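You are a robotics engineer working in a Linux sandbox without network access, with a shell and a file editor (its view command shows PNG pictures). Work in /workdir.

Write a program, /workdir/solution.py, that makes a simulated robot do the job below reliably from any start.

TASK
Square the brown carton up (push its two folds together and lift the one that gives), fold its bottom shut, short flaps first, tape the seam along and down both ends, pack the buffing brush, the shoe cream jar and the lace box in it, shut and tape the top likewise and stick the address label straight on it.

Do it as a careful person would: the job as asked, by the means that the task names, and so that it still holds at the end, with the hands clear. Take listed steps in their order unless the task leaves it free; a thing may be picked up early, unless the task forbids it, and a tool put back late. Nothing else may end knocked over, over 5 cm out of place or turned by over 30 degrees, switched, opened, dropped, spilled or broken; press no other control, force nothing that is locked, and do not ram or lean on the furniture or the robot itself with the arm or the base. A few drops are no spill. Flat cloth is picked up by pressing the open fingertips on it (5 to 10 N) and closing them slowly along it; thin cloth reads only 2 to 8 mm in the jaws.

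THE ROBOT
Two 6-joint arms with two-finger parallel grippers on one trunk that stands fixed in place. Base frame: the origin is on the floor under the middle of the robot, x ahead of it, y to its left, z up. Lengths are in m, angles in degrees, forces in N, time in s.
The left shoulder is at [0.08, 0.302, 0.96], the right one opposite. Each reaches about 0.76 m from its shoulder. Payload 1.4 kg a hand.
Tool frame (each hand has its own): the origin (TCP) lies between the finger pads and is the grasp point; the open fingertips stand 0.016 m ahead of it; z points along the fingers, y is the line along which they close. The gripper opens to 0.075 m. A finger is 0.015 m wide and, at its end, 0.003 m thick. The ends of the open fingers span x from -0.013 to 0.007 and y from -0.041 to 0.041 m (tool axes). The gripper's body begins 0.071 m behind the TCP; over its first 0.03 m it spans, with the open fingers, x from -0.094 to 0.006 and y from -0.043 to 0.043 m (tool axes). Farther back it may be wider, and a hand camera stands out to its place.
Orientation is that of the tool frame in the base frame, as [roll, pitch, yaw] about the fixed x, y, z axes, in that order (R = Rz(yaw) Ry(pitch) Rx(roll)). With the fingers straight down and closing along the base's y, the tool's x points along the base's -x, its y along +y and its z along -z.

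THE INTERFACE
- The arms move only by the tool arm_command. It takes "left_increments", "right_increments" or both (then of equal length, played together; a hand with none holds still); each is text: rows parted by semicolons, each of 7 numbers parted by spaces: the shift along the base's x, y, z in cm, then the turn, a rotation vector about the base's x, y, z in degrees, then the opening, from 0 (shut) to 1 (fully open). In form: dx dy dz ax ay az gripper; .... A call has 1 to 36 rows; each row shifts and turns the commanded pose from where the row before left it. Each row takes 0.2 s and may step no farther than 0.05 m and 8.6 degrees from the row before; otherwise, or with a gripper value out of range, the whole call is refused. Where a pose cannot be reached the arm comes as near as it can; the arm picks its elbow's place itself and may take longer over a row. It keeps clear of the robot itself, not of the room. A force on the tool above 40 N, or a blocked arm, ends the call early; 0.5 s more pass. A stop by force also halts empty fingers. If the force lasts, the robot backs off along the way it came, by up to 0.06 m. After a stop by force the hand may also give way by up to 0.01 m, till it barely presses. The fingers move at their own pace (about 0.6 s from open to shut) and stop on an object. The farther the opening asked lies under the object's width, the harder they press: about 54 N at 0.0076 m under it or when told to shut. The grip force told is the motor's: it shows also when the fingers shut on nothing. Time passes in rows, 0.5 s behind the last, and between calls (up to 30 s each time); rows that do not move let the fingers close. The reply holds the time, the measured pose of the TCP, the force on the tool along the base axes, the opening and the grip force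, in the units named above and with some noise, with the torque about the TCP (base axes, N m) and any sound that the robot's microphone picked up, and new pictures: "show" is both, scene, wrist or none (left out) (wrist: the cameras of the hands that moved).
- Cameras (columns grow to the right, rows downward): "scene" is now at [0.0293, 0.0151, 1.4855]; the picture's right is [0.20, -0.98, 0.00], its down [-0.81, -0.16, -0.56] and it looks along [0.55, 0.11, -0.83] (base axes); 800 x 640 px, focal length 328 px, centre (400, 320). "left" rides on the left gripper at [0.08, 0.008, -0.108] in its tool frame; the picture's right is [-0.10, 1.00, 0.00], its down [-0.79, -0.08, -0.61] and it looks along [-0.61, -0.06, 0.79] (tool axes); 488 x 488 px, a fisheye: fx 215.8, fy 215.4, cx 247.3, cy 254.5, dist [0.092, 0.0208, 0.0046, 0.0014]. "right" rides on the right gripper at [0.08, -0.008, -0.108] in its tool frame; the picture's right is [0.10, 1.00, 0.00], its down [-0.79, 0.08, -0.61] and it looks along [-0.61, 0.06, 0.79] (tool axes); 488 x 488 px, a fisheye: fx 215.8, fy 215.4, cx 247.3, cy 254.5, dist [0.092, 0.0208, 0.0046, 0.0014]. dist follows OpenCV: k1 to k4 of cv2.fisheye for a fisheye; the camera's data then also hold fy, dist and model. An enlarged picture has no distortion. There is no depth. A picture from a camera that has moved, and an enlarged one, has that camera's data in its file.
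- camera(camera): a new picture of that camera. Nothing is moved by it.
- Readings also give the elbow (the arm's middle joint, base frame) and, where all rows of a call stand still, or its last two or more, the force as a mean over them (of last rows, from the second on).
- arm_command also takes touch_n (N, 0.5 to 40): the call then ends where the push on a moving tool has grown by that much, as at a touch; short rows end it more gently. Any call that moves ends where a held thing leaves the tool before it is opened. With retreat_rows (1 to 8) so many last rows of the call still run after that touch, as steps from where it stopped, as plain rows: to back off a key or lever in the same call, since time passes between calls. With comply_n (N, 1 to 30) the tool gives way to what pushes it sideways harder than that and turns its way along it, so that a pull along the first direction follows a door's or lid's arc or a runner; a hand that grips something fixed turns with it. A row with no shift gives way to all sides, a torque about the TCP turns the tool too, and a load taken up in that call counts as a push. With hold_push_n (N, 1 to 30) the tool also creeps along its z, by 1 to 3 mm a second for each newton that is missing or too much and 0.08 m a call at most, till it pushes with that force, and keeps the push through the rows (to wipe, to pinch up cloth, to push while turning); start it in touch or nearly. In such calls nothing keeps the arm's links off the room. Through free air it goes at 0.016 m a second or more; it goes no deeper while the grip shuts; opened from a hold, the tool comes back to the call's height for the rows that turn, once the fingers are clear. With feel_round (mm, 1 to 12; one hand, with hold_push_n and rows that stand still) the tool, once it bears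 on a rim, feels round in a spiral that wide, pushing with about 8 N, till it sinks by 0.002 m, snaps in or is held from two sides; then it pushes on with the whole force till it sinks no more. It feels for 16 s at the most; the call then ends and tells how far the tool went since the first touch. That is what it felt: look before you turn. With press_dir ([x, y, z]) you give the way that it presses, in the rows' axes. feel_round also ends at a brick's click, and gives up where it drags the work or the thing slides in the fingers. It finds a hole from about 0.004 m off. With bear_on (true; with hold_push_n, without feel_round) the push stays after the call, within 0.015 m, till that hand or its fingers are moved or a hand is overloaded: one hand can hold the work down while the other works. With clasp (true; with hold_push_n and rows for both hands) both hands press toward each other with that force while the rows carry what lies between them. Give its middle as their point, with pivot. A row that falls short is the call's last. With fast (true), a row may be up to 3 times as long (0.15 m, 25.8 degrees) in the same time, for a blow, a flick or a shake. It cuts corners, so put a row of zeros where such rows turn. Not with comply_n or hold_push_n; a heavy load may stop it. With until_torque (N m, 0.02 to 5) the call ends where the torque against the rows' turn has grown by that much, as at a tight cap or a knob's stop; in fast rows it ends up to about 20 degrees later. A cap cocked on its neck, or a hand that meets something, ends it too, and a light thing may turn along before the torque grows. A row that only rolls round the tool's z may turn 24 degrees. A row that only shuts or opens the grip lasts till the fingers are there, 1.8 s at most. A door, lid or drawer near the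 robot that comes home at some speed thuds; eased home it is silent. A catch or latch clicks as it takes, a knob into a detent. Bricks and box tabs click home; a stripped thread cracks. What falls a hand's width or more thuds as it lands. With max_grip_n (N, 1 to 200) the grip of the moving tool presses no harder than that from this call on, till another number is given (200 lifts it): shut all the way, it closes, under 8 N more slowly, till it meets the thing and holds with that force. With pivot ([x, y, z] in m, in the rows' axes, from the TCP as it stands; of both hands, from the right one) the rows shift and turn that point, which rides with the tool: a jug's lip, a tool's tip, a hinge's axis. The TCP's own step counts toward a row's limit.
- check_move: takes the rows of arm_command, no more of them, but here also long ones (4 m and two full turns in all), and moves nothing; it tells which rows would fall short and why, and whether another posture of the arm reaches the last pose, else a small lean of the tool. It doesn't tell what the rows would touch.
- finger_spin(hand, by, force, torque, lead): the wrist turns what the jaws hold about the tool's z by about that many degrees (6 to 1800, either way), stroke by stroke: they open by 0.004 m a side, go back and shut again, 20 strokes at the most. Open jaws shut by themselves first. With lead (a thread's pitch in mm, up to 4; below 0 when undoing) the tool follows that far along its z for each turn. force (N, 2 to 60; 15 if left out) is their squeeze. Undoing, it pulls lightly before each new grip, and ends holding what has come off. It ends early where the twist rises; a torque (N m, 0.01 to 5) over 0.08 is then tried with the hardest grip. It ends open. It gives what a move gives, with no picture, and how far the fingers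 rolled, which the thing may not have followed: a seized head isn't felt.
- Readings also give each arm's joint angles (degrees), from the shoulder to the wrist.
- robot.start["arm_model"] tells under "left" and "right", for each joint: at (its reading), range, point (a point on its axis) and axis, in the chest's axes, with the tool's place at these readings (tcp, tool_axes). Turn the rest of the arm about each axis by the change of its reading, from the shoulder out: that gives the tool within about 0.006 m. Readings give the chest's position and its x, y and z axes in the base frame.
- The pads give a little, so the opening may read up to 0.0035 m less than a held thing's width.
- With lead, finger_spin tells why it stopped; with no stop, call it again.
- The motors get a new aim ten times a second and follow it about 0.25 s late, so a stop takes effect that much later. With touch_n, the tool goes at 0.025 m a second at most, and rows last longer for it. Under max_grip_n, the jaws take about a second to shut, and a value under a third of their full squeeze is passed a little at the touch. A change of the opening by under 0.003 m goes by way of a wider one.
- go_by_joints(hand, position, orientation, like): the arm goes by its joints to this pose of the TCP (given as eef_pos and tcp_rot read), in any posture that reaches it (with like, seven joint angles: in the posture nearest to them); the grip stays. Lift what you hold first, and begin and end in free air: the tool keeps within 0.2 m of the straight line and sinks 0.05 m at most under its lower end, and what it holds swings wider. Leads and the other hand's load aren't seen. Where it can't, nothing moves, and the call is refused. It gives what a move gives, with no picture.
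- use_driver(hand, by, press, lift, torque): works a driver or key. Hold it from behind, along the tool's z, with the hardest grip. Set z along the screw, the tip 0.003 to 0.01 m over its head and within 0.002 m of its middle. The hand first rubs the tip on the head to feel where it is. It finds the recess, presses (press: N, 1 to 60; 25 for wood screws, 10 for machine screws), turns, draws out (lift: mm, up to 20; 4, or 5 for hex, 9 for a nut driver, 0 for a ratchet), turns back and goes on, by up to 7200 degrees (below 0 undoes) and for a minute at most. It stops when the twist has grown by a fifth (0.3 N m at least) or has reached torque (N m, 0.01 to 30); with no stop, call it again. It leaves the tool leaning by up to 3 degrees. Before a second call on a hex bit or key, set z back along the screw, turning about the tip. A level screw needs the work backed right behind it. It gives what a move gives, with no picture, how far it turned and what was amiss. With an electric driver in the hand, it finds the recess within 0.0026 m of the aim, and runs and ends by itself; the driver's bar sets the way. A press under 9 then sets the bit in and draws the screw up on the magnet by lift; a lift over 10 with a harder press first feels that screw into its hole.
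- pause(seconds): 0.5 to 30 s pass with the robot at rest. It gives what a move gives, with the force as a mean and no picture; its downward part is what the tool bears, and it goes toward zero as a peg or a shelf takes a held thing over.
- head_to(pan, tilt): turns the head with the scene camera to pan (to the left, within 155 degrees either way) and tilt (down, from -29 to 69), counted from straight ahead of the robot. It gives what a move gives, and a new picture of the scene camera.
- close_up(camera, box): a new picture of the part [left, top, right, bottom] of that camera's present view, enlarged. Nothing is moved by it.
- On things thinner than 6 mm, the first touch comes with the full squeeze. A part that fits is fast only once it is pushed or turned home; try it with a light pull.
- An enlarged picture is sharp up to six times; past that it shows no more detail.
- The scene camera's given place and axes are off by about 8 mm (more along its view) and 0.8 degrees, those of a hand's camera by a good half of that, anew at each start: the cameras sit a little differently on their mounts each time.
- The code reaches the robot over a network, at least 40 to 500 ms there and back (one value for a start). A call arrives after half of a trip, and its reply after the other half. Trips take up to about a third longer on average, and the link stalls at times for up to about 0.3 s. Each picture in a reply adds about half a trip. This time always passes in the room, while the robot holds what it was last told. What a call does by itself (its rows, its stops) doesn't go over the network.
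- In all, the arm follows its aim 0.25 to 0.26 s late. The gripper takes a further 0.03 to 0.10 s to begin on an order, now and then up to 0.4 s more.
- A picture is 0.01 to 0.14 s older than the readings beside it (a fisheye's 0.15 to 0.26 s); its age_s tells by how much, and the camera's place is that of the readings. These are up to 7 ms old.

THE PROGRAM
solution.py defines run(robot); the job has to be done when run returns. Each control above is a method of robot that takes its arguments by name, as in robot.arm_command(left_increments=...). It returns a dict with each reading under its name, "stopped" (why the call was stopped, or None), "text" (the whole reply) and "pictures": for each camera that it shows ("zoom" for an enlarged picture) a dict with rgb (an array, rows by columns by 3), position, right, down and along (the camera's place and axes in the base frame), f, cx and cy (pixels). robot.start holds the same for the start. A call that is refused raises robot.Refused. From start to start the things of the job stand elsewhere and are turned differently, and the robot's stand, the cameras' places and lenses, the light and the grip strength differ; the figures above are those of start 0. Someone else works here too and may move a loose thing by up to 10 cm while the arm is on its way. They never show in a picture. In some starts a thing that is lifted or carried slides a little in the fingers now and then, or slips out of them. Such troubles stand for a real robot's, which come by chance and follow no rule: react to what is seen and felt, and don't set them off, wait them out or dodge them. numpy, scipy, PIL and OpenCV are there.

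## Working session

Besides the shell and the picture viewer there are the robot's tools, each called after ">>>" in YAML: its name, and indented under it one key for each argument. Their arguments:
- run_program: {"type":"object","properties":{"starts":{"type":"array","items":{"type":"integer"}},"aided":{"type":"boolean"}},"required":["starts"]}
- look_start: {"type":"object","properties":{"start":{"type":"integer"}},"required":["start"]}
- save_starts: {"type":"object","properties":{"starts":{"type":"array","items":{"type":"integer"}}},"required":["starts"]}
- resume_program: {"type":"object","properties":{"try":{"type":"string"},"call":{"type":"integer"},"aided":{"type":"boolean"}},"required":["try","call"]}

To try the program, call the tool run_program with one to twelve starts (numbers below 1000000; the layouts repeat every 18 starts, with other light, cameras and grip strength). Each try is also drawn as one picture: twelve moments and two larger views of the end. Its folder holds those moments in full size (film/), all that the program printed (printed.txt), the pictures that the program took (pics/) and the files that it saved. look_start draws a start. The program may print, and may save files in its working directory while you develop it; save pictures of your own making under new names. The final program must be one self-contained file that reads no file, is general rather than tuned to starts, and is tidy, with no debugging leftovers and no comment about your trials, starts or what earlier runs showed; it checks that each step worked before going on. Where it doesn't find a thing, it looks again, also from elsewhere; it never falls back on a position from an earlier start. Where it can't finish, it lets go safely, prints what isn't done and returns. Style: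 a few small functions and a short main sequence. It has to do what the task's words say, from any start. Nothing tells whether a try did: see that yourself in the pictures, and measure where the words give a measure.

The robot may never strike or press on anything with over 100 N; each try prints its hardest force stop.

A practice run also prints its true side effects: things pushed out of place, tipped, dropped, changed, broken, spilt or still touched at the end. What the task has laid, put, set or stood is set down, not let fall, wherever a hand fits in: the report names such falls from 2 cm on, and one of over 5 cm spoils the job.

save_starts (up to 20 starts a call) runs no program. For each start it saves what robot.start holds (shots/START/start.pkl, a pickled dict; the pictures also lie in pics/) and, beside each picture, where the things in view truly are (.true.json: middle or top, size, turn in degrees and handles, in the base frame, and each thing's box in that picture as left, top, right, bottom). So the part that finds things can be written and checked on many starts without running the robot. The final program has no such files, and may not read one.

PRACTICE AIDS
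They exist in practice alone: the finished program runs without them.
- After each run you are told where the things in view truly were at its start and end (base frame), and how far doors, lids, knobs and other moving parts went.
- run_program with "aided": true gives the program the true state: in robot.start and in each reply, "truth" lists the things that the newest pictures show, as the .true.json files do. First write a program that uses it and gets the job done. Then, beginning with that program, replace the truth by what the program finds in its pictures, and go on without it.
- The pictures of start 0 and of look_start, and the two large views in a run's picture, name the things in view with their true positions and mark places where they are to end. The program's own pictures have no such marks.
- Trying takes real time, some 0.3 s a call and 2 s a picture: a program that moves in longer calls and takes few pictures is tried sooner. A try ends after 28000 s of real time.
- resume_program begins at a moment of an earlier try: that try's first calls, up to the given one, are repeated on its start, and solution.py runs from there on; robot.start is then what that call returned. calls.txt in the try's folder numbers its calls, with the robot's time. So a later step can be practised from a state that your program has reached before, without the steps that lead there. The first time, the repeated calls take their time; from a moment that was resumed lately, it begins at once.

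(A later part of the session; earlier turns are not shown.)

>>> resume_program:
  try: "033_start14"
  call: 104
  aided: true

```text
start 14: the program ran to its end; ended at 219 s after 26 calls; force stops 0; side effects: none; picture: runs/036_start14/film.png
truly, at the start (base frame, m): buffing brush middle [0.392, 0.166, 0.757], turned -3.0 degrees; brown carton inside top [0.372, -0.023, 0.818], turned -85.0 degrees; shoe cream jar middle [0.402, -0.534, 0.76], turned -166.0 degrees; lace box middle [0.396, 0.291, 0.752], turned 132.0 degrees; address label middle [0.518, 0.237, 0.815], turned -98.0 degrees; brown carton back bottom flap middle [0.341, -0.176, 0.751], turned to 0.0 degrees (shut 90.0, open 0.0); brown carton front bottom flap middle [0.328, -0.027, 0.742], turned to 0.0 degrees (shut 90.0, open 0.0); brown carton left bottom flap middle [0.329, 0.009, 0.748], turned to 0.0 degrees (shut 90.0, open 0.0); brown carton back wall middle [0.429, -0.169, 0.751], turned to 178.0 degrees (shut 90.0, open 0.0); brown carton left wall middle [0.413, 0.016, 0.748], turned to 2.0 degrees (shut 90.0, open 0.0); brown carton back top flap middle [0.518, -0.161, 0.751], turned to 0.0 degrees (shut 90.0, open 0.0); brown carton front top flap middle [0.505, -0.012, 0.742], turned to 0.0 degrees (shut 90.0, open 0.0); brown carton left top flap middle [0.498, 0.023, 0.748], turned to 0.0 degrees (shut 90.0, open 0.0); label feeder middle [0.543, 0.233, 0.777], turned -98.0 degrees; red tape gun middle [0.556, -0.381, 0.769], turned 8.0 degrees; leaflet middle [0.736, -0.05, 0.873], turned -89.0 degrees
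truly, at the end (base frame, m): brown carton middle [0.353, 0.001, 0.866], turned -100.0 degrees; buffing brush middle [0.359, 0.426, 0.757], turned -6.0 degrees; brown carton inside top [0.428, -0.013, 0.911], turned -100.0 degrees; shoe cream jar middle [0.401, -0.534, 0.76], turned -166.0 degrees; lace box middle [0.396, 0.291, 0.752], turned 132.0 degrees; address label middle [0.516, 0.245, 0.815], turned -102.0 degrees; brown carton left bottom flap middle [0.44, 0.058, 0.917], turned to 83.7 degrees (shut 90.0, open 0.0); brown carton front bottom flap middle [0.353, 0.001, 0.955], turned to 0.6 degrees (shut 90.0, open 0.0); brown carton left wall middle [0.448, 0.095, 0.866], turned to 88.0 degrees (shut 90.0, open 0.0); brown carton back bottom flap middle [0.503, -0.032, 0.955], turned to -0.2 degrees (shut 90.0, open 0.0); brown carton right bottom flap middle [0.415, -0.09, 0.927], turned to 69.0 degrees (shut 90.0, open 0.0); brown carton back wall middle [0.503, -0.032, 0.866], turned to 92.0 degrees (shut 90.0, open 0.0); brown carton left top flap middle [0.448, 0.094, 0.782], turned to 0.9 degrees (shut 90.0, open 0.0); brown carton right wall middle [0.408, -0.125, 0.866], turned to 88.0 degrees (shut 90.0, open 0.0); brown carton front top flap middle [0.353, 0.001, 0.778], turned to -0.3 degrees (shut 90.0, open 0.0); brown carton back top flap middle [0.502, -0.032, 0.778], turned to 0.9 degrees (shut 90.0, open 0.0)
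truly, parts that move: brown carton back bottom flap turns from 90 (shut) to 0 (open) degrees: 0 at the start, -0.2 to 0 on the way, -0.2 at the end; brown carton front bottom flap turns from 90 (shut) to 0 (open) degrees: 0 at the start, -1.3 to 3.3 on the way, 0.6 at the end; brown carton left bottom flap turns from 90 (shut) to 0 (open) degrees: 0 at the start, 0 to 140.5 on the way, 83.7 at the end; brown carton back wall turns from 90 (shut) to 0 (open) degrees: 178 at the start, 90.3 to 178 on the way, 92 at the end; brown carton left wall turns from 90 (shut) to 0 (open) degrees: 2 at the start, 2 to 89.7 on the way, 88 at the end; brown carton back top flap turns from 90 (shut) to 0 (open) degrees: 0 at the start, 0 to 0.9 on the way, 0.9 at the end; brown carton front top flap turns from 90 (shut) to 0 (open) degrees: 0 at the start, -0.3 to 0.9 on the way, -0.3 at the end; brown carton left top flap turns from 90 (shut) to 0 (open) degrees: 0 at the start, 0 to 0.9 on the way, 0.9 at the end
look C [0.34, -0.02, 0.866] -98.0 90 fb:-1 lb:75 lw:87 rb:69 rw:87
most C [0.34, -0.02, 0.866] -98.0 90 Kw:90 lb:138 lw:90 rb:69 rw:90
        t171 l [0.419 0.027 0.876] lag [ 6.1  4.7 -2.7] [ 1. -1.  1.] F [-3.  3.  3.]
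free C [0.344, -0.012, 0.866] -99.0 90 Kw:91 lb:80 lw:89 rb:69 rw:89
most C [0.343, -0.012, 0.866] -98.0 90 Kw:91 lb:135 lw:89 rb:69 rw:89
        t178 l [0.419 0.029 0.875] lag [ 5.4  2.4 -2. ] [ 1. -1.  1.] F [-3.  4.  4.]
free C [0.347, -0.004, 0.866] -99.0 90 Kw:91 lb:80 lw:89 rb:69 rw:89
most C [0.347, -0.004, 0.866] -99.0 90 Kw:92 lb:133 lw:88 rb:69 rw:88
        t185 l [0.418 0.031 0.873] lag [7.1 0.9 0.3] [ 0. -2.  1.] F [-4.  4.  4.]
waited C [0.347, -0.004, 0.866] -99.0 90 Kw:92 lb:133 lw:88 rb:69 rw:88
free C [0.352, 0.001, 0.866] -100.0 90 Kw:92 lb:80 lw:88 rb:69 rw:88
most C [0.35, 0.001, 0.866] -100.0 90 Kw:92 fb:3 lb:140 lw:88 rb:69 rw:88
        t208 l [0.42  0.045 0.868] lag [ 7.1  2.8 -7.4] [ 1. -2.  1.] F [-6.  6.  7.]
free C [0.352, 0.002, 0.866] -100.0 90 Kw:92 lb:82 lw:88 rb:69 rw:88
most C [0.352, 0.001, 0.866] -100.0 90 Kw:92 fb:3 lb:140 lw:88 rb:69 rw:88
        t215 l [0.421 0.048 0.867] lag [  6.9   9.9 -11.1] [ 3. -1.  2.] F [-3.  0.  8.]
free C [0.353, 0.001, 0.866] -100.0 90 Kw:92 lb:84 lw:88 rb:69 rw:88
```

```bash
cd /workdir; ls; ls dev; cat dev/lib.py
```

```text
__pycache__
dev
pics
runs
shots
solution.py
start0
v
fl.py
geo.py
gun.py
kin0.py
lay.py
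lay2.py
lib.py
lib_old.py
mk.sh
mont.py
rect.py
sq.py
st.py
tp.py
import numpy as np, cv2
from scipy.spatial.transform import Rotation as Rot
np.set_printoptions(precision=4,suppress=True,linewidth=170)
A=lambda *v: np.array(v if len(v)>1 else v[0],float)
X,Y,Z=np.eye(3)
TABLE=0.74
SIDE={'left':1,'right':-1}
LIM=np.array([[-148,173],[-88,118],[2,175],[-88,88],[2,178],[-118,118.]])
def unit(v):
    v=np.array(v,float); return v/np.linalg.norm(v)
def rot(axis,deg): return Rot.from_rotvec(unit(axis)*np.radians(deg)).as_matrix()
def frame(z,x=None,y=None):
    z=unit(z)
    if x is None: x=np.cross(y,z)
    x=unit(x-z*np.dot(x,z)); return np.column_stack([x,np.cross(z,x),z])
DOWN=frame(-Z,-X)
def ik(hand,p,R):
    s=SIDE[hand]
    w=p-0.1663*R[:,2]-0.044*R[:,0]-A(0.06,0.3*s,0.96)
    az=np.arctan2(w[1],w[0]); e=A(np.cos(az),np.sin(az),0); n=np.cross(Z,e)
    z=R[:,2]; pitch=np.arctan2(-z[2],z@e); yaw=np.arcsin(np.clip(z@n,-1,1))
    r=w@e-0.02-0.074*np.cos(pitch); h=w[2]+0.074*np.sin(pitch)
    a,b=0.264,np.hypot(0.245,0.06); d=np.hypot(r,h)
    c=(d*d-a*a-b*b)/(2*a*b)
    if abs(c)>1: return None
    bend=np.arccos(c)
    j2=np.arctan2(r,h)-np.arctan2(b*np.sin(bend),a+b*np.cos(bend))
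    j4=bend+np.arctan2(0.06,0.245)
    j5=pitch-j2-(j4-np.pi/2)
    down=-(np.sin(pitch)*e+np.cos(pitch)*Z)
    roll=np.arctan2(np.cross(down,R[:,0])@z,down@R[:,0])
    return np.degrees([-s*az,j2,j4,j5,np.pi/2+s*yaw,-s*roll])
def margin(hand,p,R):
    q=ik(hand,p,R)
    if q is None: return -99
    m=np.minimum(q-LIM[:,0],LIM[:,1]-q); m[2]=min(q[2]-22,175-q[2])
    return m.min()
def fk(hand,q):
    s=SIDE[hand]; j1,j2,j4,j5,j6,j7=np.radians(q)
    e=A(np.cos(j1),-s*np.sin(j1),0); n=np.cross(Z,e); up=lambda t: np.sin(t)*e+np.cos(t)*Z
    ahead=up(j2+j4+j5); yaw=s*(j6-np.pi/2)
    w=A(0.06,0.3*s,0.96)+0.02*e+0.264*up(j2)+0.245*up(j2+j4)+0.06*up(j2+j4-np.pi/2)+0.074*ahead
    z=np.cos(yaw)*ahead+np.sin(yaw)*n; x=rot(z,-s*q[5])@up(j2+j4+j5+np.pi/2)
    return w+0.1663*z+0.044*x,frame(z,x)
def jac(hand,q,at=None):
    """6x6 per radian, for the point 'at' in the tool frame"""
    at=np.zeros(3) if at is None else at
    p,R=fk(hand,q); J=[]
    for d in np.eye(6)*0.01:
        p1,R1=fk(hand,q+d); J.append(np.r_[p1+R1@at-p-R@at,np.radians(ang(R1,R))]/np.radians(0.01))
    return np.array(J).T
def pose_of(r,h): return A(r[h+'_eef_pos']),Rot.from_euler('xyz',r[h+'_tcp_rot'],degrees=True).as_matrix()
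def ang(R1,R2): return np.degrees(Rot.from_matrix(R1@R2.T).as_rotvec())
STIFF=A(80,80,80,10,10,10); FRICTION=A(0.25,0.55,0.6,0.45,0.4,0.33)
TIP=A(-0.003,0,0.016)
def turn(R0,R1,t): return Rot.from_rotvec(np.radians(ang(R1,R0))*t).as_matrix()@R0
def to(p=None,R=None,grip=None,push=None,at=None,finger=None):
    return {k:v for k,v in dict(p=p,R=R,grip=grip,push=push,at=at,finger=finger).items() if v is not None}
class Arm:
    def __init__(s,hand,r):
        s.hand=hand; s.at=np.zeros(3); s.finger=0; s.load=None; s.over=False
        s.grip=0 if r[hand+'_grip_force']>5 else min(1,r[hand+'_finger_gap']/0.075)
        s.read(r); s.rest()
    def read(s,r):
        s.tcp,s.Rm=pose_of(r,s.hand); s.force=A(r[s.hand+'_ft_force']); s.gap=r[s.hand+'_finger_gap']
    def rest(s):
        s.cmd=(s.tcp,s.Rm); s.R=s.Rm; s.p=s.now(); s.push=np.zeros(3); s.bias=np.zeros(6); s.way=np.zeros(6); s.q=ik(s.hand,s.tcp,s.Rm)
    def point(s): return s.at+Y*s.finger*0.0375*s.grip
    def now(s): return s.tcp+s.Rm@s.point()
    def lag(s): return s.p-s.now()
    def use(s,at=None,finger=None):
        old=s.point()
        if at is not None: s.at=A(at); s.finger=0
        if finger is not None: s.finger=finger
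        s.p=s.p+s.R@(s.point()-old)
    def row(s):
        q=ik(s.hand,s.p-s.R@s.point(),s.R)
        if q is None: raise RuntimeError('%s out of reach %s'%(s.hand,s.p))
        s.way=np.where(abs(q-s.q)>0.03,np.sign(q-s.q),s.way); s.q=q
        tau=jac(s.hand,q,s.point())[:3].T@s.push if s.push.any() else 0
        if s.load is not None: tau=tau+jac(s.hand,q,s.load[1])[2]*s.load[0]
        qc=q+s.bias+s.way*FRICTION+np.degrees(tau/STIFF)
        over=np.maximum(LIM[:,0]-qc,qc-LIM[:,1])
        if over.max()>0 and not s.over: print('!! limit',s.hand,qc.round(),s.p)
        s.over=over.max()>0
        return (*fk(s.hand,np.clip(qc,LIM[:,0]+0.3,LIM[:,1]-0.3)),s.grip)
class Bot:
    def __init__(s,robot):
        s.robot=robot; s.r=robot.start; s.truth={}
        if 'left_eef_pos' not in s.r: s.r=robot.pause(seconds=0.5)
        s.arm={h:Arm(h,s.r) for h in SIDE}; s.L,s.R=s.arm['left'],s.arm['right']; s.note(robot.start)
    def note(s,r):
        for t in r.get('truth',[]) or []: s.truth[t['name'].replace('brown carton ','')]=t
    def go(s,left=None,right=None,v=0.2,w=40,**kw):
        paths={h:([p] if isinstance(p,dict) else p) for h,p in (('left',left),('right',right)) if p is not None}
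        rows={h:[] for h in paths}
        for i in range(max(map(len,paths.values()))):
            legs={}; n=1
            for h,path in paths.items():
                a=s.arm[h]; wp=path[i] if i<len(path) else {}
                a.use(wp.get('at'),wp.get('finger'))
                old=dict(p=a.p,R=a.R,grip=a.grip,push=a.push); new={k:wp.get(k,x) for k,x in old.items()}; new['push']=new['push']*np.ones(3)
                legs[h]=old,new
                n=max(n,np.linalg.norm(new['p']-old['p'])/(0.2*v),np.linalg.norm(ang(new['R'],old['R']))/(0.2*w),np.linalg.norm(new['push']-old['push'])/3,abs(new['grip']-old['grip'])*6*abs(a.finger))
            n=int(np.ceil(n-1e-6))
            for t in np.arange(1,n+1)/n:
                for h,(old,new) in legs.items():
                    a=s.arm[h]; a.R=turn(old['R'],new['R'],t)
                    a.p,a.grip,a.push=(old[k]+(new[k]-old[k])*t for k in('p','grip','push'))
                    rows[h].append(a.row())
        return s.send(rows,**kw)
    def send(s,rows,**kw):
        text={h:[] for h in rows}
        for poses in zip(*rows.values()):
            steps={h:np.r_[100*(p-s.arm[h].cmd[0]),ang(R,s.arm[h].cmd[1])] for h,(p,R,g) in zip(rows,poses)}
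            n=int(max(max(np.linalg.norm(d[:3])/4.9,np.linalg.norm(d[3:])/8.5) for d in steps.values()))+1
            for h,(p,R,g) in zip(rows,poses):
                text[h]+=[' '.join('%.4f'%x for x in (*steps[h]/n,g))]*n; s.arm[h].cmd=(p,R)
        for i in range(0,len(next(iter(text.values()))),36):
            s.r=s.robot.arm_command(**{h+'_increments':';'.join(t[i:i+36]) for h,t in text.items()},**kw)
            for a in s.arm.values(): a.read(s.r)
            extra=[l for l in s.r['text'].split('\n') if not l.startswith(('t:','left_','right_','chest','head pan','left joints','right joints','stops so far'))]
            if extra: print('   >> t%.0f'%s.r['t'],str(extra)[:330])
            if s.r['stopped'] or 'out of reach' in s.r['text']:
                for a in s.arm.values(): a.rest()
                return False
        return True
    def settle(s,*hands,tol=0.0012,n=3):
        for _ in range(n):
            rows={}
            for h in hands:
                a=s.arm[h]
                if np.linalg.norm(a.lag())>tol:
                    e=a.q-ik(h,a.tcp,a.Rm); flip=(abs(e)>0.12)&(e*a.way<0)
                    a.bias=a.bias+0.8*e+np.where(flip,0.6*a.way*FRICTION,0); a.way=np.where(flip,-a.way,a.way); rows[h]=[a.row()]
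            if not rows: break
            s.send(rows)
    def rep(s,tag='',hands=SIDE):
        print('%-7s t%.0f'%(tag,s.r['t']),' | '.join('%s %s lag %s %s F %s'%(h[0],s.arm[h].now().round(3),(s.arm[h].lag()*1e3).round(1),ang(s.arm[h].R,s.arm[h].Rm).round(),s.arm[h].force.round()) for h in hands))
    def cam(s,c='scene'):
        r=s.robot.camera(camera=c); s.note(r); s.last=r['pictures'][c]; return s.last
    def zoom(s,c,P,half,pic=None):
        pic=pic or s.cam(c); u,v=project(pic,P); H,W=pic['rgb'].shape[:2]; hv=half*H/W
        u=np.clip(u,half,W-half); v=np.clip(v,hv,H-hv)
        r=s.robot.close_up(camera=c,box=[int(u-half),int(v-hv),int(u+half),int(v+hv)]); s.note(r); return r['pictures']['zoom']
    def carton(s,tag='',look=True):
        s.truth={k:t for k,t in s.truth.items() if 'now' not in t and k!='brown carton'}
        if look: s.cam()
        T=s.truth; c=T.get('brown carton',{})
        print(tag,'C',c.get('centre'),c.get('yaw'),c.get('tilt'),' '.join('%s:%.0f'%(''.join(w[0] for w in k.replace('back','K').replace(' flap','').split()),t['now']) for k,t in sorted(T.items()) if 'now' in t and (abs(t['now'])>1 or 'wall' in k)))
def project(pic,P):
    d=np.asarray(P,float)-pic['position']; x,y,z=d@pic['right'],d@pic['down'],d@pic['along']
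    if 'dist' in pic:
        r=np.hypot(x,y)+1e-12; t=np.arctan2(r,z); k=pic['dist']; td=t*(1+k[0]*t**2+k[1]*t**4+k[2]*t**6+k[3]*t**8)
        return np.stack([pic['cx']+pic['f']*td*x/r,pic['cy']+pic['fy']*td*y/r],-1)
    return np.stack([pic['cx']+pic['f']*x/z,pic['cy']+pic['f']*y/z],-1)


def flat_frame(b):
    b.cam('scene'); w=b.truth['back wall']; a=-A(w['axis']); a[2]=0; a=unit(a); l=np.cross(Z,a); r=A(w['pivot']); r[2]=TABLE
    return r+l*0.37,r,a,l
def shift_thing(b,h,name,xy):
    t=b.truth[name]; c=A(t['centre']); yaw=(t['yaw']+90)%180-90
    p=A(c[0],c[1],TABLE+0.006); q=A(*xy,p[2])
    b.go(**{h:[to(p+Z*0.1,rot(Z,yaw)@DOWN,1,at=TIP),to(p+Z*0.04),to(p)]}); b.go(**{h:to(grip=0)})
    b.go(**{h:[to(p+Z*0.08),to(q+Z*0.08,DOWN),to(q)]}); b.go(**{h:to(grip=1)}); b.go(**{h:to(q+Z*0.12)})
def resync(b):
    for h,a in b.arm.items():
        b.r=b.robot.go_by_joints(hand=h,position=[float(x) for x in a.tcp],orientation=[float(x) for x in b.r[h+'_tcp_rot']])
        p,R=a.tcp,a.Rm; a.read(b.r); a.rest(); a.cmd=(p,R)
def park(b,**kw): b.go(to(A(0.3,0.33,0.97),DOWN,1,at=(0,0,0),push=0),to(A(0.3,-0.33,0.97),DOWN,1,at=(0,0,0),push=0),**kw)
def box_frame(b):
    """centre, long axis (to the left), axis (bottom to top) from the truth"""
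    b.carton('box'); T=b.truth
    ws=[k for k in('back wall','left wall','right wall','front wall') if k in T]
    t=T['brown carton inside'] if 'brown carton inside' in T else None
    print({k:(T[k]['centre'],T[k].get('axis')) for k in ws},T.get('inside'))
```

```bash
cd /workdir; cat dev/fl.py; cat dev/tp.py; cat dev/mk.sh; cat dev/mont.py
```

```text
def aim(az,el,roll): return rot(Z,az)@rot(Y,el)@rot(X,roll)@frame(X,-Z)
SIDES=dict(left=('left',Y,0.1117,aim(-64,34,-70),aim(-5,70,0)),right=('right',-Y,0.1117,aim(64,34,70),aim(0,70,0)),
           far=('left',X,0.0765,aim(-92,35,-75),aim(-85,40,-60)),near=('right',-X,0.0765,aim(10,46,-80),aim(10,46,-80)))
def stand_pose(b):
    b.carton('look'); T=b.truth
    p,q=A(T['left wall']['centre']),A(T['right wall']['centre']); d=(p-q)*np.sign(p[1]-q[1]); return (p+q)/2,np.degrees(np.arctan2(-d[0],d[1]))
def fold(b,side,other,most,force,along=0,keep=False):
    C,yaw=stand_pose(b); F=rot(Z,yaw); zh=C[2]+(0.047 if side in('left','right') else 0.0505); C=C+F@Y*along
    h,o,d,R0,R1=SIDES[side]; o=F@o; H=A(*C[:2],zh)+o*d
    g,_,_,S,_=SIDES[other]; B=A(*C[:2],zh-0.012)-o*(d+0.004)
    def step(th,load=1,off=0,up=0):
        t=np.radians(th); e=np.cos(t)*Z-o*np.sin(t); n=o*np.cos(t)+Z*np.sin(t); N=force*load
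        return {h:to(H+e*0.06+n*(0.004+off)+Z*up,F@turn(R0,R1,np.clip((th-30)/60,0,1)),0,at=TIP,push=-n*N*(th<=90)-Z*N*(0.3*max(np.cos(t),0)+(th>90))),
                g:to(B-o*off+Z*up,F@S,0,at=TIP,push=o*N*max(np.cos(t),0))}
    def go(*steps,**kw): b.go(**{k:[s[k] for s in steps] for k in SIDE},**kw)
    first=step(0,0,0.025); first={k:dict(w,p=w['p']+F@Y*SIDE[k]*(0.03 if side in('left','right') else 0.1)) for k,w in first.items()}
    go(first,step(0,0,0.012),w=70); b.settle('left','right',n=1); b.rep('by')
    go(step(0,0),step(5),step(15),*[step(t) for t in np.arange(30,most+1,15)],v=0.05); b.carton('most'); b.rep()
    if keep: return
    go(*[step(t,0) for t in np.arange(most-15,29,-15)],step(15,0,0.012),v=0.08); go(step(0,0,0.02)); b.carton('free')
def slide(b,xy,yaw1,height,force=8,half=0.092):
    C,yaw0=stand_pose(b)
    def step(t,up,N,drag=0):
        F=rot(Z,yaw0+(yaw1-yaw0)*t); c=A(*(C[:2]+(A(xy)-C[:2])*t),height+up); out={}
        for h,s in SIDE.items():
            way=unit(A(*xy,0)-A(*C[:2],0)+np.radians(yaw1-yaw0)*np.cross(Z,F@Y*s*half))
            out[h]=to(c+F@Y*s*half,F@aim(-s*10-yaw1*0.3,66,0),0,at=TIP,push=(way*0.38*drag-Z)*N)
        return out
    def go(*steps,**kw): b.go(**{k:[s[k] for s in steps] for k in SIDE},**kw)
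    go(step(0,0.04,0),step(0,0.02,0),w=70); b.settle('left','right',n=1); go(step(0,0,0),step(0,0,force),v=0.05); b.rep('press'); b.carton('press')
    go(*[step(t,0,force,1) for t in np.linspace(0,1,6)],step(1,0,force),v=0.06); b.rep('slid')
    go(step(1,0.05,0)); b.carton('slid')
def hold(b,along=0.07,force=16):
    C,yaw=stand_pose(b); F=rot(Z,yaw); a,l=F@X,F@Y; zh=C[2]+0.0505; H=A(*C[:2],zh)+l*along+a*0.0765; R=F@aim(-90,45,0)
    f=1 if R[:,1]@a>0 else -1
    def step(th,N,off=0,grip=0.6):
        t=np.radians(th); e=np.cos(t)*Z-a*np.sin(t); n=a*np.cos(t)+Z*np.sin(t)
        return to(H+e*0.056+n*(0.004+off),R,grip,at=TIP,finger=f,push=-Z*N)
    b.go([dict(step(20,0,0.015),p=step(20,0,0.015)['p']+l*0.07),step(20,0,0.01)],w=70); b.settle('left',n=1); b.rep('by')
    b.go([step(30,0),step(45,2),step(60,4),step(75,6),step(90,8),step(90,force)],v=0.05); b.carton('held'); b.rep()
    b.go(right=[to(b.R.now()+Z*0.03-a*0.02,push=0),to(b.R.now()+Z*0.06-a*0.04-l*0.12)],v=0.08); b.carton('alone'); b.rep()
    b.zoom('scene',A(*C[:2],zh),90,b.last)
HALF_L,HALF_W,REACH,SHUT=0.1136,0.0785,0.127,0.055
def box_R(yaw,k): return rot(Z,yaw)@rot(Y,90*k)
def rest_height(R,shut): return TABLE+abs(R[2,2])*HALF_W+max(R[2,0]*(SHUT if shut else REACH),-R[2,0]*REACH)
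def tip(b,xy0,yaw0,k,xy1,yaw1,shut=False,turn=1,force=10,spot=(0.01,0,0)):
    def pose(h,t,style,lift=0,out=0,push=0):
        s=SIDE[h]; yaw=yaw0+(yaw1-yaw0)*t; R=box_R(yaw,k+turn*t); phi,iota=style
        C=A(*(A(xy0)+(A(xy1)-A(xy0))*t),rest_height(R,shut)+lift)
        T=box_R(yaw,phi/90+turn*t)@frame(rot(Z,-s*iota)@X,y=-s*Z)
        return to(C+R@(A(spot)+Y*s*(HALF_L+out)),T,0.85,push=-s*R[:,1]*push,at=TIP)
    marks=[(0,0,0.03),(0,0,0),(0.4,0.018,0),(0.7,0.018,0),(1,0.018,0),(1,0,0.03)]
    def score(h,style): return min(margin(h,w['p']-w['R']@TIP,w['R']) for w in (pose(h,m[0],style,*m[1:]) for m in marks))
    style={h:max(((p,i) for p in range(15,60 if turn else 95,5) for i in(35,45,55,65)),key=lambda s:score(h,s)) for h in SIDE}
    print(style,[round(score(h,style[h])) for h in SIDE])
    def go(*steps,**kw): b.go(*[[pose(h,t,style[h],*rest) for t,*rest in steps] for h in SIDE],**kw)
    go((0,0.07,0.05),(0,0,0.025),w=60); b.settle('left','right',n=1); b.rep('beside')
    go((0,0,0),v=0.04); go((0,0,0,force)); b.rep('clasp')
    go(*[(t,0.018,0,force) for t in np.linspace(0,1,10)],v=0.1,w=30); b.carton('turned'); b.rep()
    go((1,-0.003,0,force),v=0.04); b.carton('down'); b.rep()
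    go((1,0,0),(1,0,0.03),v=0.06)
    b.go(*[to(a.p+Z*0.04+(SIDE[h]*Y-X)*0.05,turn_toward(a.R)) for h,a in b.arm.items()]); b.carton('free')
def turn_toward(R): return turn(R,frame(A(0.5,0,-1),-X),0.5)
#!/bin/bash
# builds solution.py from the library and an experiment read from stdin
cat /workdir/dev/lib.py - > /workdir/solution.py; python3 -m py_compile /workdir/solution.py
import sys,glob,re
from PIL import Image,ImageDraw
# mont.py RUN pattern cols width [from] [to]; scene pictures are cropped to the work area
run=sorted(glob.glob('/workdir/runs/%s*'%sys.argv[1]))[-1] if sys.argv[1]!='-' else sorted(glob.glob('/workdir/runs/*'),key=lambda s:int(s.split('/')[-1].split('_')[0]))[-1]
fs=sorted((f for f in glob.glob(run+'/pics/*.png') if re.search(sys.argv[2],f.split('/')[-1])),key=lambda f:int(f.split('/')[-1].split('_')[0]))
cols=int(sys.argv[3]);w=int(sys.argv[4])
a=int(sys.argv[5]) if len(sys.argv)>5 else 0; b=int(sys.argv[6]) if len(sys.argv)>6 else None
fs=fs[a:b]
ims=[Image.open(f).convert('RGB') for f in fs]; ims=[i.crop((200,130,600,450)) if 'scene' in f else i for i,f in zip(ims,fs)]
ims=[i.resize((w,i.height*w//i.width),Image.LANCZOS) for i in ims]
h=max(i.height for i in ims)
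M=Image.new('RGB',(cols*w,h*((len(ims)+cols-1)//cols)))
for i,(im,f) in enumerate(zip(ims,fs)):
    ImageDraw.Draw(im).text((3,3),f.split('/')[-1][:-4],fill=(255,255,0)); M.paste(im,((i%cols)*w,(i//cols)*h))
M.save('/workdir/v/m.png'); print(run,len(fs),M.size)
```

```bash
cd /workdir; cat dev/sq.py; cat dev/gun.py; tail -60 solution.py; ls tries 2>/dev/null | tail -5
```

```text
def crack(b,hR=0.0088,force=24,dx=-0.01):
    L,R=b.L,b.R; fl,fr,a,l=flat_frame(b); fl=fl+a*dx; fr=fr+a*dx
    RL,RR=rot(a,-38)@frame(-Z,-a),rot(a,20)@frame(-Z,-a)
    pl,pr=fl+l*0.009,fr-l*0.012
    b.go([to(pl+Z*0.09,RL,1,at=TIP,finger=1),to(pl+Z*0.025)],[to(pr+Z*0.09,RR,1,at=TIP,finger=-1),to(pr+Z*0.02)]); b.settle('left','right',n=1)
    b.go(to(pl-Z*0.005),to(pr-Z*0.012),v=0.04)
    z0=R.now()[2]; pl=L.now()
    b.go(to(pl,push=-Z*6),to(A(*pr[:2],z0+hR)),v=0.05); b.settle('right',tol=0.0008)
    b.go(right=to(R.p+l*0.045),v=0.03)
    b.go(to(L.now(),push=-Z*6-l*(force-6)),to(R.now(),push=l*force))
    s0=np.linalg.norm(L.now()-R.now())
    b.go(right=to(R.now()+Z*0.045+l*0.006),v=0.03)
    shrink=s0-np.linalg.norm(L.now()-R.now()); b.carton('shrink %.1f'%(shrink*1e3))
    return a,l,z0
def swing(b,a,l,z0,end=145):
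    L,R=b.L,b.R; t=R.now(); th0=np.arcsin((t[2]-z0-0.0037)/0.15); O=t+0.15*(np.cos(th0)*l-np.sin(th0)*Z)
    def arc(th,inward,along):
        th=np.radians(th); e=-np.cos(th)*l+np.sin(th)*Z; tan=np.sin(th)*l+np.cos(th)*Z
        return to(O+0.15*e,push=-e*inward+tan*along)
    b.go(to(push=-Z*6-l*8),arc(27,14,3),v=0.05)
    b.go(to(grip=0))
    b.go([to(push=-Z*6-l*4)],[arc(40,8,3),arc(55,6,3),arc(70,4,3),arc(80,3,3),arc(90,2,2)],v=0.06); b.carton('90'); b.rep()
    b.go(right=to(R.p-Z*0.024,push=l*1.5-Z*4),v=0.04); b.carton('top'); b.rep(); b.zoom('scene',O+Z*0.07+l*0.1,130,b.last)
    b.go(to(L.now()+l*0.03+Z*0.04,push=0),v=0.08); b.go(to(L.p+Z*0.15+l*0.08)); b.carton('left off')
    top=R.now()
    def over(th,slide=0): th=np.radians(th); return to(top+0.15*(-np.cos(th)*l+(np.sin(th)-1)*Z)-l*slide,push=-Z*3)
    b.go(right=[over(105),over(120)],v=0.06); b.carton('120'); b.rep()
    b.go(right=[over(130,0.025),over(end,0.06)],v=0.06); b.carton('end'); b.rep(); b.zoom('scene',O+Z*0.07+l*0.1,130,b.last)
    b.go(right=[over(130,0.06),over(115,0.06),over(100,0.06)],v=0.06); b.carton('back'); b.rep()
    b.go(right=to(R.p+Z*0.06-l*0.03,push=0),v=0.06); b.carton('free')
    return O
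ROLLER=A(0.1415,-0.0505,0.003); GRIP=A(-0.047,-0.018,-0.002); GUN_COM=A(0.02,0,0)
def gun_pose(b):
    t=b.truth['red tape gun']; print('gun',t['centre'],t['yaw'],t['tilt']); return A(t['centre']),rot(Z,t['yaw'])
def grip_frame(flip,tilt):
    g=np.radians(tilt); return frame(A(np.sin(g),0,-np.cos(g)),X*flip)
def gun_R(u,h):
    h=np.radians(h); gx=-(np.cos(h)*u+np.sin(h)*Z); gz=np.cross(Z,u); return np.column_stack([gx,np.cross(gz,gx),gz])
def take_gun(b,flip,tilt,weight=3):
    b.cam(); c,G=gun_pose(b); K=grip_frame(flip,tilt); p=c+G@GRIP; R=b.R
    print('margin',margin('right',p,G@K),margin('right',p+Z*0.07,G@K))
    b.go(right=[to(p+Z*0.07,G@K,0.8,at=(0,0,0)),to(p+Z*0.04)],w=70); b.settle('right',n=1); b.go(right=to(p),v=0.06); b.settle('right',n=1); b.rep('at',['right'])
    b.go(right=to(grip=0)); print('gap',R.gap,b.r['right_grip_force'],b.robot.pause(seconds=0.6)['right_ft_force'])
    R.load=(weight,K.T@(GUN_COM-GRIP)); return p,G,K
def lay_gun(b,p,G,K):
    b.go(right=[to(p+Z*0.04,G@K,at=(0,0,0)),to(p+Z*0.015)],v=0.1); b.settle('right',n=1); b.rep('over',['right']); b.cam(); gun_pose(b)
    b.R.load=None; b.go(right=to(p),v=0.04); b.rep('laid',['right']); b.go(right=to(grip=0.8)); b.go(right=to(p+Z*0.08),v=0.1)
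def box_frame(b):
    """centre, long axis (to the left), axis (bottom to top) from the truth"""
    b.carton('box'); T=b.truth
    ws=[k for k in('back wall','left wall','right wall','front wall') if k in T]
    t=T['brown carton inside'] if 'brown carton inside' in T else None
    print({k:(T[k]['centre'],T[k].get('axis')) for k in ws},T.get('inside'))
def aim(az,el,roll): return rot(Z,az)@rot(Y,el)@rot(X,roll)@frame(X,-Z)
SIDES=dict(left=('left',Y,0.1117,aim(-64,34,-70),aim(-5,70,0)),right=('right',-Y,0.1117,aim(64,34,70),aim(0,70,0)),
           far=('left',X,0.0765,aim(-92,35,-75),aim(-85,40,-60)),near=('right',-X,0.0765,aim(10,46,-80),aim(10,46,-80)))
def stand_pose(b):
    b.carton('look'); T=b.truth
    p,q=A(T['left wall']['centre']),A(T['right wall']['centre']); d=(p-q)*np.sign(p[1]-q[1]); return (p+q)/2,np.degrees(np.arctan2(-d[0],d[1]))
def fold(b,side,other,most,force,along=0,keep=False):
    C,yaw=stand_pose(b); F=rot(Z,yaw); zh=C[2]+(0.047 if side in('left','right') else 0.0505); C=C+F@Y*along
    h,o,d,R0,R1=SIDES[side]; o=F@o; H=A(*C[:2],zh)+o*d
    g,_,_,S,_=SIDES[other]; B=A(*C[:2],zh-0.012)-o*(d+0.004)
    def step(th,load=1,off=0,up=0):
        t=np.radians(th); e=np.cos(t)*Z-o*np.sin(t); n=o*np.cos(t)+Z*np.sin(t); N=force*load
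        return {h:to(H+e*0.06+n*(0.004+off)+Z*up,F@turn(R0,R1,np.clip((th-30)/60,0,1)),0,at=TIP,push=-n*N*(th<=90)-Z*N*(0.3*max(np.cos(t),0)+(th>90))),
                g:to(B-o*off+Z*up,F@S,0,at=TIP,push=o*N*max(np.cos(t),0))}
    def go(*steps,**kw): b.go(**{k:[s[k] for s in steps] for k in SIDE},**kw)
    first=step(0,0,0.025); first={k:dict(w,p=w['p']+F@Y*SIDE[k]*(0.03 if side in('left','right') else 0.1)) for k,w in first.items()}
    go(first,step(0,0,0.012),w=70); b.settle('left','right',n=1); b.rep('by')
    go(step(0,0),step(5),step(15),*[step(t) for t in np.arange(30,most+1,15)],v=0.05); b.carton('most'); b.rep()
    if keep: return
    go(*[step(t,0) for t in np.arange(most-15,29,-15)],step(15,0,0.012),v=0.08); go(step(0,0,0.02)); b.carton('free')
def slide(b,xy,yaw1,height,force=8,half=0.092):
    C,yaw0=stand_pose(b)
    def step(t,up,N,drag=0):
        F=rot(Z,yaw0+(yaw1-yaw0)*t); c=A(*(C[:2]+(A(xy)-C[:2])*t),height+up); out={}
        for h,s in SIDE.items():
            way=unit(A(*xy,0)-A(*C[:2],0)+np.radians(yaw1-yaw0)*np.cross(Z,F@Y*s*half))
            out[h]=to(c+F@Y*s*half,F@aim(-s*10-yaw1*0.3,66,0),0,at=TIP,push=(way*0.38*drag-Z)*N)
        return out
    def go(*steps,**kw): b.go(**{k:[s[k] for s in steps] for k in SIDE},**kw)
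    go(step(0,0.04,0),step(0,0.02,0),w=70); b.settle('left','right',n=1); go(step(0,0,0),step(0,0,force),v=0.05); b.rep('press'); b.carton('press')
    go(*[step(t,0,force,1) for t in np.linspace(0,1,6)],step(1,0,force),v=0.06); b.rep('slid')
    go(step(1,0.05,0)); b.carton('slid')
def hold(b,along=0.07,force=16):
    C,yaw=stand_pose(b); F=rot(Z,yaw); a,l=F@X,F@Y; zh=C[2]+0.0505; H=A(*C[:2],zh)+l*along+a*0.0765; R=F@aim(-90,45,0)
    f=1 if R[:,1]@a>0 else -1
    def step(th,N,off=0,grip=0.6):
        t=np.radians(th); e=np.cos(t)*Z-a*np.sin(t); n=a*np.cos(t)+Z*np.sin(t)
        return to(H+e*0.056+n*(0.004+off),R,grip,at=TIP,finger=f,push=-Z*N)
    b.go([dict(step(20,0,0.015),p=step(20,0,0.015)['p']+l*0.07),step(20,0,0.01)],w=70); b.settle('left',n=1); b.rep('by')
    b.go([step(30,0),step(45,2),step(60,4),step(75,6),step(90,8),step(90,force)],v=0.05); b.carton('held'); b.rep()
    b.go(right=[to(b.R.now()+Z*0.03-a*0.02,push=0),to(b.R.now()+Z*0.06-a*0.04-l*0.12)],v=0.08); b.carton('alone'); b.rep()
    b.zoom('scene',A(*C[:2],zh),90,b.last)
def run(robot):
    b=Bot(robot); resync(b)
    C,yaw=stand_pose(b); F=rot(Z,yaw); zh=C[2]+0.047
    def step(th,N=0,off=0):
        s=1; o=F@Y*s; t=np.radians(th); e=np.cos(t)*Z-o*np.sin(t); n=o*np.cos(t)+Z*np.sin(t)
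        return to(A(*C[:2],zh)+o*0.1117+e*0.06+n*(0.004+off),F@aim(s*np.interp(th,(120,160),(-5,35)),np.interp(th,(120,160),(70,70)),s*np.interp(th,(120,160),(0,35))),0,at=TIP,push=-Z*N)
    def go(*steps,**kw): b.go(list(steps),**kw)
    go(step(50,0,0.02),step(60),w=70)
    for most,wait in((135,0),(135,0),(135,15),(155,0),(165,0)):
        go(*[step(t,4) for t in np.linspace(75,most,5)],v=0.06); b.carton('most'); b.rep('',['left'])
        if wait: robot.pause(seconds=wait); b.carton('waited')
        go(*[step(t) for t in np.linspace(most,55,5)],v=0.08); b.carton('free')
```

```bash
cd /workdir; ls runs | tail -40; ls runs/033_start14 runs/036_start14; ls runs/033_start14/pics | tail; cat runs/036_start14/printed.txt | tail -30; ls v
```

```text
002_start8
003_start8
004_start8
005_start8
006_start8
007_start8
008_start8
009_start8
010_start8
011_start8
012_start8
013_start8
014_start14
015_start14
016_start14
017_start14
018_start14
019_start4
020_start14
021_start14
022_start103
022_start14
023_start14
024_start14
025_start14
026_start14
027_start14
028_start14
029_start14
030_start14
031_start14
032_start14
033_start14
034_start14
035_start14
036_start14
runs/033_start14:
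calls.txt
film
film.png
pics
printed.txt
solution.py

runs/036_start14:
calls.txt
film
film.png
pics
printed.txt
solution.py
119_scene.json
119_scene.png
121_scene.json
121_scene.png
122_zoom.json
122_zoom.png
125_scene.json
125_scene.png
127_scene.json
127_scene.png
look C [0.34, -0.02, 0.866] -98.0 90 fb:-1 lb:75 lw:87 rb:69 rw:87
most C [0.34, -0.02, 0.866] -98.0 90 Kw:90 lb:138 lw:90 rb:69 rw:90
        t171 l [0.419 0.027 0.876] lag [ 6.1  4.7 -2.7] [ 1. -1.  1.] F [-3.  3.  3.]
free C [0.344, -0.012, 0.866] -99.0 90 Kw:91 lb:80 lw:89 rb:69 rw:89
most C [0.343, -0.012, 0.866] -98.0 90 Kw:91 lb:135 lw:89 rb:69 rw:89
        t178 l [0.419 0.029 0.875] lag [ 5.4  2.4 -2. ] [ 1. -1.  1.] F [-3.  4.  4.]
free C [0.347, -0.004, 0.866] -99.0 90 Kw:91 lb:80 lw:89 rb:69 rw:89
most C [0.347, -0.004, 0.866] -99.0 90 Kw:92 lb:133 lw:88 rb:69 rw:88
        t185 l [0.418 0.031 0.873] lag [7.1 0.9 0.3] [ 0. -2.  1.] F [-4.  4.  4.]
waited C [0.347, -0.004, 0.866] -99.0 90 Kw:92 lb:133 lw:88 rb:69 rw:88
free C [0.352, 0.001, 0.866] -100.0 90 Kw:92 lb:80 lw:88 rb:69 rw:88
most C [0.35, 0.001, 0.866] -100.0 90 Kw:92 fb:3 lb:140 lw:88 rb:69 rw:88
        t208 l [0.42  0.045 0.868] lag [ 7.1  2.8 -7.4] [ 1. -2.  1.] F [-6.  6.  7.]
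free C [0.352, 0.002, 0.866] -100.0 90 Kw:92 lb:82 lw:88 rb:69 rw:88
most C [0.352, 0.001, 0.866] -100.0 90 Kw:92 fb:3 lb:140 lw:88 rb:69 rw:88
        t215 l [0.421 0.048 0.867] lag [  6.9   9.9 -11.1] [ 3. -1.  2.] F [-3.  0.  8.]
free C [0.353, 0.001, 0.866] -100.0 90 Kw:92 lb:84 lw:88 rb:69 rw:88
a.png
b.png
lay0.png
lay1.png
m.png
```

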